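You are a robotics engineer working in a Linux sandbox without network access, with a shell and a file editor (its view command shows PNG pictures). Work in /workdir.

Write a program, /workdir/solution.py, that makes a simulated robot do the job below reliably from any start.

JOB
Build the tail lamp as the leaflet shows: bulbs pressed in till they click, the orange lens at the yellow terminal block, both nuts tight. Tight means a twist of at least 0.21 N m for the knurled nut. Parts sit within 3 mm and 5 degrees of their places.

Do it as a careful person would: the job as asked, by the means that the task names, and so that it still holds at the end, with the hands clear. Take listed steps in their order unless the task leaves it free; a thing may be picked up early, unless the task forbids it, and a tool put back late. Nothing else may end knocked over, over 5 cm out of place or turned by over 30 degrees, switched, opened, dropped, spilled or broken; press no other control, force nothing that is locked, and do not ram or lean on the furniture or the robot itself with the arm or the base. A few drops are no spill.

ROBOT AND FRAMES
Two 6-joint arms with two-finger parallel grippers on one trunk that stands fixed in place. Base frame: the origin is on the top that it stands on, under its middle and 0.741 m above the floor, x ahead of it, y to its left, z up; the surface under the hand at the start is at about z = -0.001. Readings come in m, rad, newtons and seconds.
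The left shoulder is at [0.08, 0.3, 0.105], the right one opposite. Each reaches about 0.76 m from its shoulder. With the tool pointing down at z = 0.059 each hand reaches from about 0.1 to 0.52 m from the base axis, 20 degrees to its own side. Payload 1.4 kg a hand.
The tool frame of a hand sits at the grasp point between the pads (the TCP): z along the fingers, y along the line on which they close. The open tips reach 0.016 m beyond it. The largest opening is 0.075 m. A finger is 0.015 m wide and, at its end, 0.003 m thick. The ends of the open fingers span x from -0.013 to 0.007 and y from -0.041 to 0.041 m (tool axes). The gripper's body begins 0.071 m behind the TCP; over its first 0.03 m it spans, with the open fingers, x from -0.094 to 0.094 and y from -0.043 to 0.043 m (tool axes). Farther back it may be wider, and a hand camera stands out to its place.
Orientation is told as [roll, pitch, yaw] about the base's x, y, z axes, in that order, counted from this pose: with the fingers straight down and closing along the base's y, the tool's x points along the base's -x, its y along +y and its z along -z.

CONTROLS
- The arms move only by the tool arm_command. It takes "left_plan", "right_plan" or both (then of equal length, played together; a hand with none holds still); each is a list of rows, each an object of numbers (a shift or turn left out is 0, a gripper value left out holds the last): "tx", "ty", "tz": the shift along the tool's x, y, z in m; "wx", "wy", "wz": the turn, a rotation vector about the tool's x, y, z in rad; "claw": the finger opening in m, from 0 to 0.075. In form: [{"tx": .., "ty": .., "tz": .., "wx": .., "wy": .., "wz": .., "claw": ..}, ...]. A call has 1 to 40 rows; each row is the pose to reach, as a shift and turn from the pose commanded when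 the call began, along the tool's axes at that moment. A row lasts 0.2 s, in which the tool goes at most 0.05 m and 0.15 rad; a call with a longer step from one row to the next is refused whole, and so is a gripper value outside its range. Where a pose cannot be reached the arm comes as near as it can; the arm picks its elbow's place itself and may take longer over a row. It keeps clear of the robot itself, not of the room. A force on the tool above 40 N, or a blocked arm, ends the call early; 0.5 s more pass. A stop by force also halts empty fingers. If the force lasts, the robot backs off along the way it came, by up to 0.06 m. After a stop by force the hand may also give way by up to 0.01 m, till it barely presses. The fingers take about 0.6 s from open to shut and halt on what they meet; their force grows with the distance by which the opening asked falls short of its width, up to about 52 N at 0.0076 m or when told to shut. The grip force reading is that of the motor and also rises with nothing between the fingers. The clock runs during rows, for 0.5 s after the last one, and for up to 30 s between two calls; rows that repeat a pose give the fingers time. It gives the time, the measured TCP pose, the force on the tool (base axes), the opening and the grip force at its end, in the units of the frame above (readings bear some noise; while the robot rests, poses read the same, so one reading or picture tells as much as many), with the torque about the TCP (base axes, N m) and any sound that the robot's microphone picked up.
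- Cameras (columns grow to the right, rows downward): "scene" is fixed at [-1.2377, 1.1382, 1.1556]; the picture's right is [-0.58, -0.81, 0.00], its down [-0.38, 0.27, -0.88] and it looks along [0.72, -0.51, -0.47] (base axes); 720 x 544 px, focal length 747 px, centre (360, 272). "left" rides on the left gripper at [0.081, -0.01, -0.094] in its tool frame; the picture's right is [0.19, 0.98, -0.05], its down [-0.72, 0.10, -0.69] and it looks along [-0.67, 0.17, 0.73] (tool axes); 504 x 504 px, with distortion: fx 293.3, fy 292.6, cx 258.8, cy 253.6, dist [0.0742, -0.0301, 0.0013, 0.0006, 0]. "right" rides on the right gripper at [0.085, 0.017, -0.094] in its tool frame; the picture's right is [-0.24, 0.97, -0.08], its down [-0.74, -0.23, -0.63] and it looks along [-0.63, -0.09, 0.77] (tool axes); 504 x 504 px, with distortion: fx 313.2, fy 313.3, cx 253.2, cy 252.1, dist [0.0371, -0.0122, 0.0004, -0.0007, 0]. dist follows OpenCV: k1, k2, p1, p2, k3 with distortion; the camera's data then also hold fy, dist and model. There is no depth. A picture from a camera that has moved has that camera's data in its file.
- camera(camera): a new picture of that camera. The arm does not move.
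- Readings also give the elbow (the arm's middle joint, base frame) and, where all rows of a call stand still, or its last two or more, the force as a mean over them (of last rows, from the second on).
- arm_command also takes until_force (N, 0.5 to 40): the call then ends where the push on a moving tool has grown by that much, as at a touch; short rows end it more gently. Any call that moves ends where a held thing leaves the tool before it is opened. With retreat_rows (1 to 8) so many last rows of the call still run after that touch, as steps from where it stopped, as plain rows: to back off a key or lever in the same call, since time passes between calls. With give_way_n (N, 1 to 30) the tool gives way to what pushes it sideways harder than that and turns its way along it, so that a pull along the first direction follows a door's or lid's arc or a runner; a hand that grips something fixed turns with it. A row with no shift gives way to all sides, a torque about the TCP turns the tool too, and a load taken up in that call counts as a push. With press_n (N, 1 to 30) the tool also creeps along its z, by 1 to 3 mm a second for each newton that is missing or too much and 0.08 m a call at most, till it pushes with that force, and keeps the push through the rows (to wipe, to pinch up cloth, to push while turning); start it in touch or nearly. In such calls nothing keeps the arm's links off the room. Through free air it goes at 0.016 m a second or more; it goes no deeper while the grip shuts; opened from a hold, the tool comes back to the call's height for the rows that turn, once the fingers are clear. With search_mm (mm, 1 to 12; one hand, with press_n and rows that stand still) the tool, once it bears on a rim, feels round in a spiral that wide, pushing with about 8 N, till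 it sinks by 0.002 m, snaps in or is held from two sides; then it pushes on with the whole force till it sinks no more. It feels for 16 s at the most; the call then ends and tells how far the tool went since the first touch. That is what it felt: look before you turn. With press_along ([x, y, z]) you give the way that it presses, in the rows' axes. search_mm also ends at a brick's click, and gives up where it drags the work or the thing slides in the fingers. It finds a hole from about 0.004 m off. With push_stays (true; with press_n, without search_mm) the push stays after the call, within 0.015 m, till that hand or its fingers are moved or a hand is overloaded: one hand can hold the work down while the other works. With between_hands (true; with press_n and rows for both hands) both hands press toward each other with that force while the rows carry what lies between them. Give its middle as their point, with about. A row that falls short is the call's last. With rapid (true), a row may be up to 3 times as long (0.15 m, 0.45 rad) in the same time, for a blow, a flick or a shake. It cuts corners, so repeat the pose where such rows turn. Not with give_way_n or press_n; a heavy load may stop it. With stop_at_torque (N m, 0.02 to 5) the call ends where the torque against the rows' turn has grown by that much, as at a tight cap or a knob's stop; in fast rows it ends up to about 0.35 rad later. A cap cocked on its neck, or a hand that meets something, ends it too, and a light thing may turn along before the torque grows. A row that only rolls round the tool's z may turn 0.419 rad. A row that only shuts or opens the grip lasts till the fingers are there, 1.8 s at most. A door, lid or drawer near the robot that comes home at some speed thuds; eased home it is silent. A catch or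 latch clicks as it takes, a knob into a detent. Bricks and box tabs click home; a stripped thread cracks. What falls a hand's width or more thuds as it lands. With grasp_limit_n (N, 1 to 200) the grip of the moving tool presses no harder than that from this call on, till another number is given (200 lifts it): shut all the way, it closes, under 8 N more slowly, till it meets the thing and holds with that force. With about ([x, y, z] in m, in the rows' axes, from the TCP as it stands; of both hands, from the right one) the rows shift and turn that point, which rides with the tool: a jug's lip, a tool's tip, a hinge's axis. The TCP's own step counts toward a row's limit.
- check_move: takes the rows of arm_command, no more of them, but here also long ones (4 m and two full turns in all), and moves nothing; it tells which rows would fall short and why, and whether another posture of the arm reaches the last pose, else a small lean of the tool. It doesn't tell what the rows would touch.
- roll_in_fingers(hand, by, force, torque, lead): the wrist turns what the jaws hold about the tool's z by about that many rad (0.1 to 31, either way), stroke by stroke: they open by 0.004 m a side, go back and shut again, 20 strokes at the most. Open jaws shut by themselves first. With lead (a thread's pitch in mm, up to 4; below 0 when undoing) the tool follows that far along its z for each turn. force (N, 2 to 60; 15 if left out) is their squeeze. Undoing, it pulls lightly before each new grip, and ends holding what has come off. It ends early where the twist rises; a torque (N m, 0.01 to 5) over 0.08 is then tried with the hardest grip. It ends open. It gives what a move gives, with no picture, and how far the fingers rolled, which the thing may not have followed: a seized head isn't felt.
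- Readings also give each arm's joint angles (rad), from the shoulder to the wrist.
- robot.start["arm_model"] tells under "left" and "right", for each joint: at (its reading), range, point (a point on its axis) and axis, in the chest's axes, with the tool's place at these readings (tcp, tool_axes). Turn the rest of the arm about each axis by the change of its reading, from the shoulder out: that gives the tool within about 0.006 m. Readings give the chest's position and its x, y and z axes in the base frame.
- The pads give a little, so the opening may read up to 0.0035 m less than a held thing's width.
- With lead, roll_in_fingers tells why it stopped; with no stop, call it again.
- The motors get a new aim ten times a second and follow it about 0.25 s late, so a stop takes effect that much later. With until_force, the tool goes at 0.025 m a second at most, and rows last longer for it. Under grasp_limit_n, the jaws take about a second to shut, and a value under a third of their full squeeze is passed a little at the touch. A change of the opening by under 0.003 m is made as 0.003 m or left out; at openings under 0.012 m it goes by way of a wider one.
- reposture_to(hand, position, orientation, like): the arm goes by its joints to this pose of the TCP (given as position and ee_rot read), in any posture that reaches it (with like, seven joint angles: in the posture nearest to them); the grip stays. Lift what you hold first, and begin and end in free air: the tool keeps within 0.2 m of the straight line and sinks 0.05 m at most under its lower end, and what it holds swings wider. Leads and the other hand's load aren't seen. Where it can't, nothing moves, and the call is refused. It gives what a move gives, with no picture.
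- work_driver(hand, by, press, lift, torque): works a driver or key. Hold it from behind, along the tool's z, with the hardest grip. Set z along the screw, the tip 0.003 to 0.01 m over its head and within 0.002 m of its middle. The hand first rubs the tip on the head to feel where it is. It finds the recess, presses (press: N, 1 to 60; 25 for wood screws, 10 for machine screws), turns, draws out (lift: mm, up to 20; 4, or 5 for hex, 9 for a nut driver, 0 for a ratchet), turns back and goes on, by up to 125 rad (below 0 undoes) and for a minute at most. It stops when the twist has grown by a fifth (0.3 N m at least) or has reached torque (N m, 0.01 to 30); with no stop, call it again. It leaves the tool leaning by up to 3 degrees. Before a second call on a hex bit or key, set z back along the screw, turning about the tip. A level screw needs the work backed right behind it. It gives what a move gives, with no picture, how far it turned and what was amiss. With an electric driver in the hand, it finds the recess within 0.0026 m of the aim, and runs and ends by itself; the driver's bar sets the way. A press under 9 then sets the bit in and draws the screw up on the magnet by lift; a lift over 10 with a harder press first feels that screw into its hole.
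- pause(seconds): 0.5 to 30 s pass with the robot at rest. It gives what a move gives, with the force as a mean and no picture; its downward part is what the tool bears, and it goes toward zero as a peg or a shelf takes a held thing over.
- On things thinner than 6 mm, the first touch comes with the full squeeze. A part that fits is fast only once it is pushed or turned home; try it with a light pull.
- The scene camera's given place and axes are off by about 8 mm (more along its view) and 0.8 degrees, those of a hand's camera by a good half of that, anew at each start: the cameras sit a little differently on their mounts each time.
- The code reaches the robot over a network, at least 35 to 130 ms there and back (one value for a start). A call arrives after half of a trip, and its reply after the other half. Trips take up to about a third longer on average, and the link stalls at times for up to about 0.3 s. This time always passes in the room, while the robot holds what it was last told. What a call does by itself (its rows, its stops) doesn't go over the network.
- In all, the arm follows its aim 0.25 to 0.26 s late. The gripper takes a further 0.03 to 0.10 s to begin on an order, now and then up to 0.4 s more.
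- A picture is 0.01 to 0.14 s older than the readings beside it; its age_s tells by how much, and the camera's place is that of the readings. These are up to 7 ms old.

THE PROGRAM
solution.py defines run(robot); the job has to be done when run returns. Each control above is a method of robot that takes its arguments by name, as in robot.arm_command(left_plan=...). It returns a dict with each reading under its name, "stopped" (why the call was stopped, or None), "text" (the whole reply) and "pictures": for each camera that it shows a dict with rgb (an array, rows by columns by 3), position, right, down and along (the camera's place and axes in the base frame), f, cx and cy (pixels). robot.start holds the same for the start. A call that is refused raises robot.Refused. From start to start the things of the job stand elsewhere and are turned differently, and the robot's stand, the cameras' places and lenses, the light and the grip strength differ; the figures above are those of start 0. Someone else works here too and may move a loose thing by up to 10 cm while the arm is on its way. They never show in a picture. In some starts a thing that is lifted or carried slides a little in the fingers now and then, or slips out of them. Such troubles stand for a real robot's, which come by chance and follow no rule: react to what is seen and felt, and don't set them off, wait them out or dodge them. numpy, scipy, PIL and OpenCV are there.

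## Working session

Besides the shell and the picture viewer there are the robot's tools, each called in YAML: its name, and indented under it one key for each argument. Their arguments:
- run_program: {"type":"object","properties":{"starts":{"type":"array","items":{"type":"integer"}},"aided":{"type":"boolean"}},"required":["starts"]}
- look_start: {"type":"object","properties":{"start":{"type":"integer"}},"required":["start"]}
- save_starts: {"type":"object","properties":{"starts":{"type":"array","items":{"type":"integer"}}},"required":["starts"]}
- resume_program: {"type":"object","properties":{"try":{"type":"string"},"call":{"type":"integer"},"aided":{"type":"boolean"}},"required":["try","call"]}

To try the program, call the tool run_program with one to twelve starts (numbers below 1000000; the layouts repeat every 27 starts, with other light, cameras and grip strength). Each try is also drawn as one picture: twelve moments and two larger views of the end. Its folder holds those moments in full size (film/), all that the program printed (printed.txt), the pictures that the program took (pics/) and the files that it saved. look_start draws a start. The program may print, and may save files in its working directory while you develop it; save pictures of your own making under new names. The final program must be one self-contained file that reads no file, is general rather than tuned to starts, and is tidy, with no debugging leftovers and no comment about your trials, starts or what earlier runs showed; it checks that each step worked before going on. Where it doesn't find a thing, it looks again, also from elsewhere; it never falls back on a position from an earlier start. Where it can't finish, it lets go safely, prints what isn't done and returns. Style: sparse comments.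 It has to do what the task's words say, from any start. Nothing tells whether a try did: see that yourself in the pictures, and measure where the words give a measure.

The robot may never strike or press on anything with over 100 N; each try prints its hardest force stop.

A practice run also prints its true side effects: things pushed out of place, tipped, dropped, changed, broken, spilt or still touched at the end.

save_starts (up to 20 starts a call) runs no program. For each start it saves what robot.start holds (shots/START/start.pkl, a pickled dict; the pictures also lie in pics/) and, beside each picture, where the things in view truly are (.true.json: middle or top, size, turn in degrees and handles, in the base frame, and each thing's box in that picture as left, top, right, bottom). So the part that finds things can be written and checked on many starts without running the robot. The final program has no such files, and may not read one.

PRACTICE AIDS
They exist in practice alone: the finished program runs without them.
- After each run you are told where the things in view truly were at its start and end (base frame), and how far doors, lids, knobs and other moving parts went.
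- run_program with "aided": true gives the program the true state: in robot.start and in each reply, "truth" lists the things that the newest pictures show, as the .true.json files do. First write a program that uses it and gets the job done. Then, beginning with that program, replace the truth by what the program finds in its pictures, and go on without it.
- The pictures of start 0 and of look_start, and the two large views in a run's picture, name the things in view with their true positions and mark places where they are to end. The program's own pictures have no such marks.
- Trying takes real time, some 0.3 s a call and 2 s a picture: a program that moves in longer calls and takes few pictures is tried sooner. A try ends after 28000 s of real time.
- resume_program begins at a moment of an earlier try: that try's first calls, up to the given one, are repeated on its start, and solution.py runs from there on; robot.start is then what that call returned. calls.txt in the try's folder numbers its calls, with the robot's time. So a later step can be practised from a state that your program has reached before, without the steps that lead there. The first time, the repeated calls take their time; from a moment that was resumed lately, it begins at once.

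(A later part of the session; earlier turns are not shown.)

```bash
cd /workdir; cat src/e_cell.py; cat dev/r_x.py; cat dev/hooks.py
```

```text
# ---------------------------------------------------------------- the two arms among the things

def bearing(azimuth, tilt):
    return np.array([np.cos(azimuth) * np.sin(tilt), np.sin(azimuth) * np.sin(tilt), np.cos(tilt)])


class Cell:
    """Where things are, and how to move and look without touching them."""
    BLIND_FLOOR = 0.09

    def __init__(self, robot):
        self.robot = robot
        self.left, self.right = self.arms = Arm(robot, 'left'), Arm(robot, 'right')
        self.left.other, self.right.other = self.right, self.left
        self.k = MM
        self.things = []
        self.housing = self.board = self.leaflet = None
        self.floor = self.BLIND_FLOOR
        self.racks, self.last_seen, self.failed_grips = {}, {}, []

    @property
    def table(self):
        return self.board.at(-BOARD * Z)[2]

    def ground(self, P):
        """The height of the table, the board or the lamp's plates under each of the points."""
        heights = np.full(len(P), self.table)
        for thing in [self.board] + self.stack:
            slab = thing.shape[thing is self.board]
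            over = (np.abs(thing.local(P)[:, :2]) < slab.half).all(1)
            heights[over] = thing.at(slab.z[1] * Z)[2]
        return heights

    def add(self, kind, T, name=None):
        self.things.append(Thing(kind, T, self.k, name))
        return self.things[-1]

    def forget(self, thing):
        if thing in self.things:
            self.last_seen[thing.name] = thing.T
            self.things.remove(thing)

    def loaded_balls(self, arm, q, gap):
        centres, radii = arm.balls(q, gap)
        if arm.held is None:
            return centres, radii
        load = LOAD_BALLS[arm.held.kind] * self.k
        held = put(arm.grip, load[:, :3])
        sway = 0.1 * norm(held - PAD, axis=1)
        return np.concatenate([centres, put(arm.tool_at(q), held)], -2), np.r_[radii, load[:, 3] + sway]

    def clearance(self, arm, q, gap, ignore=(), floor=None, loaded=True):
        """The least room round the arm for each of the postures q; room round the robot itself counts less."""
        centres, radii = self.loaded_balls(arm, q, gap) if loaded else arm.balls(q, gap)
        room = (centres[..., 2] - radii)[:, radii < 0.04].min(1) - (self.floor if floor is None else floor)
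        for thing in self.things:
            if thing is not arm.held and thing not in ignore:
                near = norm(centres - thing.pivot, axis=-1) < thing.reach + 0.07
                gaps = np.full(near.shape, 0.07)
                gaps[near] = thing.distance(centres[near])
                room = np.minimum(room, (gaps - radii).min(1))
        upper = put(arm.links(q)[1], arm.points[1:3])
        hand = radii < 0.04
        own = to_segment(centres[:, hand], upper[:, :1], upper[:, 1:]) - 0.046
        foot = to_segment(centres[:, hand], arm.base, arm.base + 0.1 * Z) - 0.065
        mast = to_segment(centres, 0 * Z, Z) - 0.065
        room = np.min([room, (np.minimum(own, foot) - radii[hand]).min(1), (mast - radii).min(1)], 0)
        theirs, their_radii = arm.other.claimed()
        mine, its = ((r > 0.005) | (np.arange(len(r)) % 3 == 0) for r in (radii, their_radii))
        apart = norm(centres[:, mine, None] - theirs[its], axis=-1) - radii[mine, None] - their_radii[its]
        return np.minimum(room, apart.min((1, 2)) - 0.02)

    def route(self, arm, goal, gap):
        """A clear way in joint space, over raised waypoints if need be."""
        floor = min(self.floor, arm.tool[2, 3] - 0.03, arm.tool_at(goal)[2, 3] - 0.03)
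        ends = self.clearance(arm, np.array([arm.q, goal]), gap, floor=floor)

        def raised(q, by):
            return arm.feasible(arm.joints_for(shifted(arm.tool_at(q), by * Z)), 0.03)

        def detours():
            yield []
            for up, down in ((0.02, 0), (0, 0.02), (0.04, 0), (0, 0.04), (0.04, 0.02), (0.05, 0.05), (0.08, 0.08),
                             (0.13, 0.13)):
                yield [raised(arm.q, up), raised(goal, down)]
            for _ in range(60):
                middle = (arm.q + goal) / 2 + RNG.normal(size=6) * 0.35
                yield [raised(arm.q, RNG.uniform(0, 0.06)), raised(middle, 0.05), raised(goal, RNG.uniform(0, 0.06))]

        best, refusals = (-0.008, None), 0
        for via in detours():
            stops = [arm.q] + via + [goal]
            way = np.vstack([np.linspace(a, b, int(np.abs(b - a).max() / 0.04) + 2) for a, b in zip(stops, stops[1:])])
            gone = np.r_[0, np.cumsum(np.abs(np.diff(way, axis=0)).max(1))]
            wanted = np.minimum(0.014, np.minimum(ends[0] + 0.05 * gone, ends[1] + 0.05 * (gone[-1] - gone)) - 0.002)
            spare = (self.clearance(arm, way, gap, floor=floor) - wanted).min()
            if spare > best[0]:
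                if arm.allows(way[1:]):
                    best = (spare, way)
                else:
                    refusals += 1
            if best[0] >= 0 or refusals > 3:
                break
        return best[1]

    def travel(self, arm, goals, gap=None):
        """Goes to the first of the postures that a clear way leads to, and returns its index."""
        arm.trim = np.eye(4)
        for index, goal in enumerate(np.reshape(goals, (-1, 6))[:6]):
            way = self.route(arm, goal, max(arm.gap, gap or 0))
            if way is not None:
                arm.bias = arm.burden(goal)
                if not arm.follow(way, 0.12 if arm.held else 0.17, claw=gap):
                    raise Setback(f'the {arm.side} arm was stopped on its way')
                return index
        raise Setback(f'the {arm.side} arm has no clear way')

    def park(self, arm):
        side = np.sign(arm.base[1])
        headings = side * np.array([0.9, 0.6, 1.2]) if arm is self.left else np.array([0.2, 0, -0.3])
        R = about(Z, headings)
        goals = arm.joints_for(pose(arm.base + R @ [0.25, 0, 0.13], R @ FINGERS_DOWN))
        if np.abs(goals - arm.q).max(1).min() > 0.1:
            self.travel(arm, goals)

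    def blank_view(self, arm, picture):
        view = View(picture)
        view.arm, view.q, view.gap = arm, arm.q + arm.play, arm.gap
        view.T = arm.tool @ arm.mount
        for hull in hand_hulls(arm.gap):
            view.blank(put(arm.tool, hull), arm.mask_margin)
        return view

    def photo(self, arm):
        for each in self.arms:
            each.rest()
        picture = self.robot.camera(camera=arm.side)['pictures'][arm.side]
        view, other = self.blank_view(arm, picture), arm.other
        for hull in hand_hulls(other.gap):
            view.blank(put(other.tool, hull), 4)
        for centre, r in zip(*other.balls(other.q, other.gap)):
            if r > 0.011:
                view.blank(centre + r * circle(0 * Z, 1)[1] @ swing(Z, centre - view.eye).T, 1)
        return view

    def vantages(self, arm, points, toward, distance, loose=0.3, ignore=()):
        """Postures from which the camera sees the points from about that side and distance, the best first."""
        points = np.reshape(points, (-1, 3))
        target, n = points.mean(0), 7000
        sides = unit(unit(toward) + RNG.normal(size=(n, 3)) * RNG.uniform(0.05, 0.9, (n, 1)))
        stretch, off = RNG.normal(size=n) * 0.2, RNG.normal(size=(n, 3)) * [0.2, 0.15, 0]
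        rays = unit([0, -0.36, 1] + off)
        cameras = pose(target + sides * distance * np.exp(stretch)[:, None],
                       turn(sides * RNG.uniform(-np.pi, np.pi, (n, 1))) @ swing(rays, -sides))
        q = arm.joints_for(cameras @ inv(arm.mount))
        cost = (between(sides, toward) / loose) ** 2 + (stretch / 0.2) ** 2 + (norm(off, axis=1) / 0.3) ** 2
        cost += 0.3 * ((q - arm.q) ** 2).sum(1)
        keep = np.flatnonzero(arm.leeway(q) > 0.08)
        frame = self.blank_view(arm, self.robot.start['pictures'][arm.side])
        roomy = cv2.erode(frame.free, np.ones((21, 21), np.uint8))
        cost[keep] += 12 * (1 - roomy[frame.cells(frame.lens(put(inv(cameras[keep]), points)))].mean(1))
        keep, chosen = keep[np.argsort(cost[keep])], []
        for first in range(0, len(keep), 60):
            batch = keep[first:first + 60]
            chosen += list(batch[self.clearance(arm, q[batch], arm.gap) > 0.014])
            if len(chosen) > 40:
                break
        blockers = [thing for thing in self.things if thing not in ignore]
        centres, radii = arm.other.claimed()
        for i in chosen[:60]:
            frame.T = cameras[i]
            past_arm = (to_segment(centres, frame.eye, points[:, None]) > radii).all(1)
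            cost[i] += 8 * (1 - (past_arm & unhidden(frame, points, blockers)).mean())
        found = q[sorted(chosen[:60], key=lambda i: cost[i])]
        if len(found) < 4 and distance < 0.36:
            aside = bearing(RNG.uniform(0, 2 * np.pi), 1.2) + unit(toward)
            return np.vstack([found, self.vantages(arm, points, aside, 1.15 * distance, loose, ignore)])
        return found

    def look(self, arm, points, toward=Z, distance=0.2, **options):
        self.travel(arm, self.vantages(arm, points, toward, distance, **options))
        return self.photo(arm)

    def camera_doubt(self, view, joints=np.eye(6) * 0.002 ** 2):
        J = view.arm.jacobian(view.q, view.eye)
        return J @ joints @ J.T + spread(0.3 * MM, 0.3 * MM, 0.001, 0.001)

    @property
    def lamp(self):
        return [thing for thing in self.things if self.housing in (thing, thing.carrier)]

    @property
    def stack(self):
        return [part for part in self.lamp if part.kind in ('housing', *PLATES)]

    def anchor(self, views, loose={}):
        """Fits the cameras, the lamp and the loose things, which are given with their doubts, to the pictures."""
        doubts = {view: self.camera_doubt(view) * (0.02 if view.arm.placed else 1) for view in views}
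        for part in self.lamp:
            part.relative, doubts[part] = part.seat, spread(0.3 * MM, 0.1 * MM, 0.001, 0.002)
        fit([self.board, *self.lamp, *loose], views, self.things, {**doubts, **loose}, (4, 3, 2, 1.5))
        share, count = joint_support(self.lamp, views, self.things)
        if share < 0.42 and count > 120 and self.find_lamp(views, max(share + 0.2, 0.5)):
            fit([self.board, *self.lamp, *loose], views, self.things, {**doubts, **loose}, (4, 3, 2, 1.5))
        for view in views:
            arm = view.arm
            arm.trim, arm.placed = view.T @ inv(arm.tool @ arm.mount) @ arm.trim, True

    def find_lamp(self, views, enough):
        """Looks for the lamp round about its place, and tells whether it has been shifted."""
        housing, top, results = self.housing, self.stack[-1], []
        below, places = inv(top.T) @ housing.T, top.at(grid(*[range(-110, 111, 5)] * 2, (0,)))
        turns = about(Z, np.radians(range(-45, 46, 3))) @ top.T[:3, :3]
        for T in best_of(scan(top, places, turns, views, [], 4, tile=0.15), 6):
            housing.T = T @ below
            fit(self.lamp, views, self.things, {housing: spread(0.005, 0, 0, 0.04)}, (7, 5, 3, 2))
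            share, count = joint_support(self.lamp, views, self.things)
            if share > enough and count > 100:
                results.append((share, housing.T))
        housing.T = housing.seat = best_of(results + [(0, housing.seat)], 1)[0]
        return bool(results)

    def register(self, view, landmarks, doubt):
        """Finds the camera's pose from the landmarks in its picture."""
        start, results = view.T, []
        for M in [np.eye(4)] + likely_motions(landmarks, [view], landmarks, doubt, view.eye):
            view.T = inv(M) @ start
            fit(landmarks, [view], self.things, {view: 4 * doubt})
            share, count = joint_support(landmarks, [view], self.things)
            results.append(((share - 0.25) * count, view.T))
        view.T = best_of(results, 1)[0]


class Calibration:
    """Finds the housing and its board and, from views of them, the errors of the joints and camera mounts."""
    OFFSETS = [0.003, 0.012, 0.012, 0.04, 0.035, 0.045]
    STAND = [0.01, 0.005, 0.003, 0.006, 0.018, 0.015]
    MOUNT = np.diag([0.003, 0.003, 0.006, 0.007, 0.007, 0.007]) ** 2

    def __init__(self, cell):
        self.cell, self.views, self.sightings = cell, [], []
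        self.mounts = {}
        for arm in cell.arms:
            R = np.kron(np.eye(2), arm.mount[:3, :3])
            self.mounts[arm] = (arm.mount, R @ self.MOUNT @ R.T)
        self.x = np.zeros(41)

    def run(self):
        cell = self.cell
        self.find_housing()
        for arm in cell.arms:
            home = np.arctan2(*(arm.base - cell.housing.pivot)[1::-1])
            cell.park(arm.other)
            for azimuth, tilt, distance, x, y in self.tour(arm):
                spots = cell.housing.pivot + [x, y, 0] + np.outer([-0.09, 0, 0.09], cell.housing.T[:3, 0])
                self.sight(cell.look(arm, spots, bearing(home + azimuth, tilt), distance))
            arm.mask_margin = 2
            if cell.board is None:
                self.find_board()
            self.refine()
        for arm in cell.arms:
            if sum(view.arm is arm for view, *_ in self.sightings) < 5:
                raise Setback(f'the {arm.side} arm could not be calibrated')

    def tour(self, arm):
        if arm is self.cell.left:
            return [(0, 0.4, 0.25, 0, 0), (1.3, 0.5, 0.25, 0, 0), (-1.3, 0.4, 0.27, 0, 0.03), (0.5, 0.8, 0.2, 0.04, 0),
                    (0.6, 0.4, 0.3, 0.08, 0.14), (-1.5, 0.8, 0.2, 0, 0), (1.8, 0.8, 0.22, 0, 0.05),
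                    (0, 0, 0.18, 0, -0.03), (2.0, 0.4, 0.27, 0.06, 0.15), (-0.7, 0.5, 0.28, 0.05, 0.12)]
        return [(0, 0.5, 0.27, 0, 0), (0.8, 0.7, 0.26, 0, 0), (-0.8, 0.7, 0.26, 0.02, 0), (0, 1.0, 0.3, 0.03, 0),
                (0, 0.3, 0.2, 0, -0.06), (0.6, 1.0, 0.22, 0, -0.03), (-0.7, 1.0, 0.22, 0.02, -0.03),
                (0.1, 0.75, 0.36, 0.04, -0.03), (-1.4, 0.4, 0.24, 0.03, -0.05), (1.4, 0.4, 0.24, 0.03, -0.05)]

    def find_housing(self):
        cell = self.cell
        housing = Thing('housing', np.eye(4), MM)
        for x, y in ((0.26, 0.17), (0.3, 0.3), (0.28, 0.05), (0.38, 0.17), (0.25, 0.42), (0.2, 0.15)):
            view = cell.look(cell.left, grid((x - 0.05, x + 0.05), (y - 0.15, y, y + 0.15), (0.02,)), Z, 0.3)
            places = grid(x + np.arange(-0.12, 0.12, 0.005), y + np.arange(-0.14, 0.14, 0.005), (0.003,))
            guesses = scan(housing, places, about(Z, np.radians(range(-130, -49, 4))), [view], [], 4, tile=0.3)
            doubt, starts = spread(0.008, 0.018, 0.04, 0.03), []
            for housing.T in best_of(guesses, 8):
                starts += [M @ housing.T for M in likely_motions([housing], [view], [], doubt, housing.pivot, count=2)]
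            if best_fit(housing, starts, [view], [], doubt) > 0.6 and support(housing, [view], [])[1] > 120:
                cell.housing = housing
                cell.things.append(housing)
                self.origin = pose(housing.T[:3, 3], about(Z, np.arctan2(housing.T[1, 0], housing.T[0, 0])))
                cell.leaflet = cell.add('leaflet', self.origin @ pose([0.05, 0.235, -0.01], about(X, LEAFLET_LEAN)))
                self.views.append(view)
                self.record(view)
                return self.solve()
        raise Setback('the housing was not found')

    def find_board(self):
        cell = self.cell
        views = [view for view, *_ in self.sightings]
        board, mat, guesses = Thing('board', cell.housing.T, cell.k), SHAPES['board'][0], []
        places = cell.housing.at(grid(np.arange(-130, -10, 4), np.arange(0, 120, 4), (0,)))
        for yaw in np.radians(np.arange(-9, 10, 3)):
            poses, scores = pose(places, about(Z, yaw) @ cell.housing.T[:3, :3]), 0
            inner, outer = (put(poses, (mat.P + d * mat.N)[::3] * cell.k) for d in (-6, 6))
            for view in views:
                a, b = (greenness(view.image[view.cells(view.project(P))]) for P in (inner, outer))
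                scores = scores + (np.clip(a - b, -0.2, 0.2) * view.sees(outer) * view.sees(inner)).sum(1)
            guesses.append((scores.max(), poses[scores.argmax()]))
        board.T = max(guesses, key=lambda guess: guess[0])[1]
        for view in self.views:
            view.T = view.arm.tool_at(view.q) @ view.arm.mount
        doubts = {board: spread(0.005, 0, 0, 0.03), **dict.fromkeys(self.views, spread(0.003, 0.003, 0.012, 0.012))}
        fit([cell.housing, board], self.views, cell.things, doubts, (9, 7, 5, 3, 2))
        if support(board, views, cell.things)[0] < 0.4:
            raise Setback('the board was not found')
        cell.board = board
        cell.things.append(board)

    @property
    def landmarks(self):
        return [thing for thing in (self.cell.housing, self.cell.board) if thing]

    def sight(self, view):
        self.views.append(view)
        q = view.q + view.arm.sag(view.q)
        poses = np.array([self.seen_from_housing(x, view.arm, q) for x in self.x + 1e-5 * np.eye(len(self.x))])
        poses[:, :3, 3] *= self.cell.k
        J = twist_of(self.cell.housing.T @ poses @ inv(view.T), view.eye).T / 1e-5
        doubt = 2 * J @ self.covariance @ J.T + 4 * self.cell.camera_doubt(view)
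        self.cell.register(view, self.landmarks, doubt)
        self.record(view)
        self.solve()

    def record(self, view):
        cell = self.cell
        share, count = support(cell.housing, [view], cell.things)
        if share < 0.55 or count < (30 if cell.board else 80):
            return
        left = fit(self.landmarks, [view], cell.things, {view: spread(0.02, 0.02, 0.1, 0.1)}, (2, 1.5))[view]
        relative = inv(cell.housing.T) @ view.T
        relative[:3, 3] /= cell.k
        doubt = left + cell.camera_doubt(view, np.eye(6) * 0.0012 ** 2)
        self.sightings.append((view, view.q + view.arm.sag(view.q), relative, inv(np.linalg.cholesky(doubt))))

    def unpack(self, x):
        housing = twist(np.r_[x[:3], 0, 0, x[3]], self.origin[:3, 3]) @ self.origin
        return housing, MM * (1 + x[4]), dict(zip(self.cell.arms, x[5:].reshape(2, 3, 6)))

    def chain(self, arm, errors):
        mount = self.mounts[arm][0]
        return twist(errors[0], arm.base), errors[1], twist(errors[2], mount[:3, 3]) @ mount

    def seen_from_housing(self, x, arm, q):
        housing, k, errors = self.unpack(x)
        stand, offset, mount = self.chain(arm, errors[arm])
        relative = inv(housing) @ stand @ arm.forward(q + offset) @ mount
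        relative[:3, 3] /= k
        return relative

    def misfit(self, x):
        housing, k, errors = self.unpack(x)
        terms = [x[:4] / 0.1, [(housing[2, 3] - 0.004) / 0.015, x[4] / 0.05]]
        for arm, error in errors.items():
            stand, offset, mount = self.chain(arm, error)
            terms += [error[0] / self.STAND, error[1] / self.OFFSETS,
                      np.linalg.solve(np.linalg.cholesky(self.mounts[arm][1]), error[2])]
            own = [sighting[1:] for sighting in self.sightings if sighting[0].arm is arm]
            if own:
                q, relative, white = map(np.array, zip(*own))
                relative[:, :3, 3] *= k
                seen, expected = housing @ relative, stand @ arm.forward(q + offset) @ mount
                miss = np.einsum('nij,nj->ni', white, np.c_[(seen - expected)[:, :3, 3], turn_of(seen @ inv(expected))])
                terms.append((miss / (1 + (miss ** 2).sum(1, keepdims=True) / 25) ** 0.35).ravel())
        return np.concatenate(terms)

    def solve(self):
        cell = self.cell
        result = least_squares(self.misfit, self.x, x_scale=0.01, max_nfev=25, ftol=1e-4)
        self.x, self.covariance = result.x, inv(result.jac.T @ result.jac)
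        housing, k, errors = self.unpack(self.x)
        if cell.board:
            relative = inv(cell.housing.T) @ cell.board.T
            cell.board.T, cell.board.k = housing @ pose(relative[:3, 3] * k / cell.k, relative[:3, :3]), k
        cell.housing.T, cell.housing.k, cell.k = housing, k, k
        for arm in cell.arms:
            arm.stand, arm.offset, arm.mount = self.chain(arm, errors[arm])

    def refine(self):
        cell = self.cell
        for _ in range(2):
            for view in self.views:
                view.T = view.arm.tool_at(view.q) @ view.arm.mount
            doubts = {view: spread(0.005, 0.005, 0.02, 0.02) for view in self.views}
            fit(self.landmarks, self.views, cell.things, {cell.board: spread(0.003, 0, 0, 0.01), **doubts})
            self.sightings = []
            for view in self.views:
                self.record(view)
            self.solve()


def overturn(job, thing, lean, tilt):
    cell, hands, arm = job.cell, job.hands, job.cell.left
    cell.park(arm.other); places = hands.resting_places(arm, thing)
    plan = hands.plan(arm, thing, thing.T, lean, places, tilt); say('OVERTURN', thing.name, tilt, plan[0])
    hands.grasp(arm, thing, plan); hands.lift(arm)
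    tools = hands.ways_down(arm, [(T, tilt, 0) for T in places])
    tool = tools[cell.travel(arm, arm.joints_for(shifted(np.array(tools), HOVER * Z)))]
    arm.glide(shifted(tool, 0.012 * Z)); arm.glide(shifted(tool, -0.002 * Z), 0.02, free=False); hands.release(arm)
    cell.forget(thing); r = Survey(cell).hunt(thing.name, [])
    say(cell.robot.n, 'RESULT', thing.name, [(np.degrees(between(t.axis, Z)), cell.board.local(t.pivot)) for t in r])
    save(cell, f'{cell.robot.n}', left_to_do(job))
    return r[0]
def right_it(job, t):
    f = Fitting(job.cell, t.name, 112 if t.kind == 'nut' else 0)
    for i in range(3):
        try:
            f.take([t] if t in job.cell.things else [f.find()[-1]]); job.hands.release(f.arm); say('RIGHTED', t.name); return
        except Setback as e:
            say('PRINT', e); job.cell.forget(getattr(e, 'thing', None)); job.recover()
def run(robot):
    job = resume(robot, '055', 'survey')
    try:
        for name in ('red lens', 'nut', 'white lens', 'orange lens'):
            t = overturn(job, [t for t in job.cell.things if t.name == name][0], 60, 85 if name != 'nut' else 80)
            if name == 'nut' and t.fallen and t.axis[2] > -0.7: t = overturn(job, t, 180, 135)
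            right_it(job, t)
    except Exception: say('EXC', traceback.format_exc()[-600:])
    pickle.dump(CELL[0].robot.log, open('calls.pkl', 'wb'))
class Spy:
    def __init__(self, robot, n=0):
        self.r, self.n, self.start, self.Refused, self.log, self.truth = robot, n, robot.start, robot.Refused, [], {}
    def __getattr__(self, name):
        f = getattr(self.r, name)
        def call(**k):
            self.n += 1
            r = f(**k)
            for t in r.get('truth', []): self.truth[t['name']] = t
            if name in ('check_move', 'camera') and 'heard' in r['text']: say(self.n, name, 'heard', r.get('heard'))
            if name == 'check_move':
                if 'fall short' in r['text']: say(self.n, 'CHECK', r['text'][:260])
            elif name != 'camera':
                self.log.append((self.n, name, k, {a: b for a, b in r.items() if a not in ('pictures', 'truth')}))
                odd = {a: b for a, b in r.items() if not a.startswith(('left_', 'right_', 'chest', 'time', 'text', 'pictures', 'truth', 'head')) and 'joints allow' not in a and b}
                if odd: say(self.n, name, odd)
            return r
        return call
SHOT = [0]
def snap(cell, views, things, tag, point=None, scale=2):
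    ims = [overlay(v, things, cell.things, scale, None if point is None else (point, 800)) for v in views]
    SHOT[0] += 1; cv2.imwrite(f'o{cell.robot.n:04d}_{tag.replace(" ", "_")}.jpg', np.hstack(ims))
def rel(cell, t):
    M = inv(cell.housing.T) @ t.T
    return f'{M[:3, 3] / cell.k} ax {np.degrees(M[:2, 2])} yaw {np.degrees(np.arctan2(M[1, 0], M[0, 0])):.2f}'
def _wrap(cls, name, after):
    f = getattr(cls, name)
    def g(self, *a, **k):
        r = f(self, *a, **k); after(self, r, *a, **k); return r
    setattr(cls, name, g)
def _obs(self, views, arm):
    c, t = self.cell, arm.held
    dump((c, views, t, arm), c.robot, f'd{c.robot.n:04d}_obs.pkl')
    say(c.robot.n, 'observe', t.name, rel(c, t), 'sup', np.array([support(x, [v], c.things) for x in (t, c.housing) for v in views]).ravel(), 'trim', twist_of(arm.trim, arm.tool[:3, 3]) * 1e3, 'grip', arm.grip[:3, 3] * 1e3, np.degrees(turn_of(arm.grip[:3, :3] @ FINGERS_DOWN)), 'H', c.housing.T[:2, 3] * 1e3)
    snap(c, views, c.lamp + [t], 'obs_' + t.name, *((None, 2) if t.kind in PLATES else (t.T[:3, 3], 3)))
_wrap(Hands, 'observe', _obs)
_settle = Arm.settle
def settle(self, T, points, tol, *a, **k):
    n, e = self.robot.n, self.error(T, points, tol); r = _settle(self, T, points, tol, *a, **k)
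    say(self.robot.n, '  settle', self.side, f'{e:.1f} -> {self.error(T, points, tol):.1f} in', self.robot.n - n, ((put(T, points) - put(self.tool, points)) * 1e3).ravel()); return r
Arm.settle = settle
_track = track
def track(thing, views, scene, doubt, **k):
    T = thing.T; r = _track(thing, views, scene, doubt, **k)
    caller = sys._getframe(1).f_code.co_name.replace("approach", "grasp")
    if caller != 'examine':
        if caller != 'check_hold' or r < 0.65: say('  track', caller, thing.name, f'{r:.2f} credit {credit(thing, views, scene) if thing.name in MARKS else 0:.2f}', twist_of(thing.T @ inv(T), thing.pivot) * 1e3)
        if caller != 'check_hold' or r < 0.65: snap(CELL[0], views, [thing], caller + '_' + thing.name)
        if caller == 'verify': say(CELL[0].robot.n, 'VERIFY', thing.name, f'{r:.2f}', rel(CELL[0], thing))
        if caller != 'check_hold' or r < 0.6: dump((CELL[0], views, thing, T), CELL[0].robot, f'd{CELL[0].robot.n:04d}_{caller}.pkl')
    return r
CELL = [None]
def save(cell, tag, *more):
    dump((cell, cell.robot.n, cell.robot.start, more), cell.robot, f'ck_{tag}.pkl'); say('CHECKPOINT', tag, cell.robot.n)
def restore(robot, run, tag):
    spy = Spy(robot)
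    cell, spy.n, spy.start, more = load(f'/workdir/runs/{run}_start{os.getcwd().split("start")[-1].split("_")[0]}/ck_{tag}.pkl', spy)
    CELL[0] = cell; cell.__dict__.setdefault('failed_grips', [])
    cell.left.other, cell.right.other = cell.right, cell.left
    for a in cell.arms: a.ahead = []; a.__dict__.setdefault('placed', False); a.at_rest = False
    for t in cell.lamp:
        if t.seat is None and t.kind in ('housing', 'block'): t.seat = t.relative
    return (cell, *more)
def holes(cell, t):
    M = inv(cell.housing.T) @ t.T
    P = put(M, np.outer(STUDS, X) * cell.k) / cell.k
    P = P[np.argsort(P[:, 0])]
    return f'{(P - np.outer(STUDS, X) - 55.9 * Z).ravel()} roll {np.degrees(M[1, 2]):.1f}'
def _before(cls, name, before):
    f = getattr(cls, name)
    def g(self, *a, **k):
        before(self, *a, **k); return f(self, *a, **k)
    setattr(cls, name, g)
JOB = [None]
def left_to_do(job): return [(f.name, f.x) for f in job.undone]
def _att(self):
    say(self.cell.robot.n, 'STEP', self.name, self.x, f'cpu {time.process_time():.0f}'); save(self.cell, f'{self.cell.robot.n}', left_to_do(JOB[0]))
_before(Fitting, 'attempt', _att)
_before(Fitting, 'enter', lambda s: save(s.cell, f'{s.cell.robot.n}', left_to_do(JOB[0])))
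_before(Fitting, 'screw_on', lambda s: save(s.cell, f'{s.cell.robot.n}', left_to_do(JOB[0])))
def print(*a): say(CELL[0].robot.n, 'PRINT', *a)
_before(Hands, 'grasp', lambda s, arm, t, plan: say(s.cell.robot.n, 'GRASP', arm.side, t.name, t.pivot * 1e3, t.axis, f'cost {plan[0]:.1f} tilt', np.degrees(plan[2][0, 2]).round(), 'gap', round(plan[3] * 1e3)))
_examine = Survey.examine
SEEN = []
def examine(self, thing, views):
    r = _examine(self, thing, views); SEEN.append((r, thing)); return r
Survey.examine = examine
def _search(self, r, name, places, views, wanted=1, guesses=()):
    c = self.cell; say(c.robot.n, 'SEARCH', name, [t.pivot * 1e3 for t in r], np.array(sorted([m for m, _ in SEEN])[::-1][:wanted + 2]), f'cpu {time.process_time():.0f}'); SEEN.clear()
    if sys._getframe(2).f_code.co_name == 'hunt':
        snap(c, views, r + c.lamp, 'hunt_' + name); dump((c, views, name, places[::7], r), c.robot, f'd{c.robot.n:04d}_hunt.pkl')
_wrap(Survey, 'search', _search)
def begin(robot):
    job = JOB[0] = Job(Spy(robot)); CELL[0] = job.cell; job.prepare(); save(job.cell, 'survey', left_to_do(job))
    return job
def resume(robot, run, tag):
    cell, steps = restore(robot, run, tag)
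    job = JOB[0] = Job.__new__(Job); job.cell, job.hands = cell, Hands(cell)
    job.fittings = [Fitting(cell, *s) for s in Job.STEPS]
    for f in job.fittings:
        if (f.name, f.x) not in steps: f.thing = min((t for t in cell.lamp if t.name == f.name), key=lambda t: abs(t.seat[0, 3] / cell.k - f.x), default=None)
    return job
_turn_nut = Fitting.turn_nut
def turn_nut(self, stroke, near):
    log = self.cell.robot.log; n = len(log); r = _turn_nut(self, stroke, near)
    say(self.cell.robot.n, 'TURN', f'{self.place_of(self.thing)[1]:.1f}', len(stroke), r, ' '.join(f'{e[3][self.arm.side + "_moment"][2] * 100:.0f}' for e in log[n + 1:]))
    return r
Fitting.turn_nut = turn_nut
_lift = Hands.lift
def lift(self, arm):
    log = self.cell.robot.log; n = len(log); z = arm.reading[2, 3]; name = arm.held.name
    try: _lift(self, arm)
    finally:
        r = log[n][3]
        if name in PLATES: say(self.cell.robot.n, 'LIFT', name, f"{(r[arm.side + '_position'][2] - z) * 1e3:.1f}", r[arm.side + '_contact_force'], r[arm.side + '_moment'])
Hands.lift = lift
def _prep(self, r): save(self.cell, 'survey', left_to_do(self))
_wrap(Job, 'prepare', _prep)
def _init(self, r, robot): JOB[0] = self; CELL[0] = self.cell
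_wrap(Job, '__init__', _init)
```

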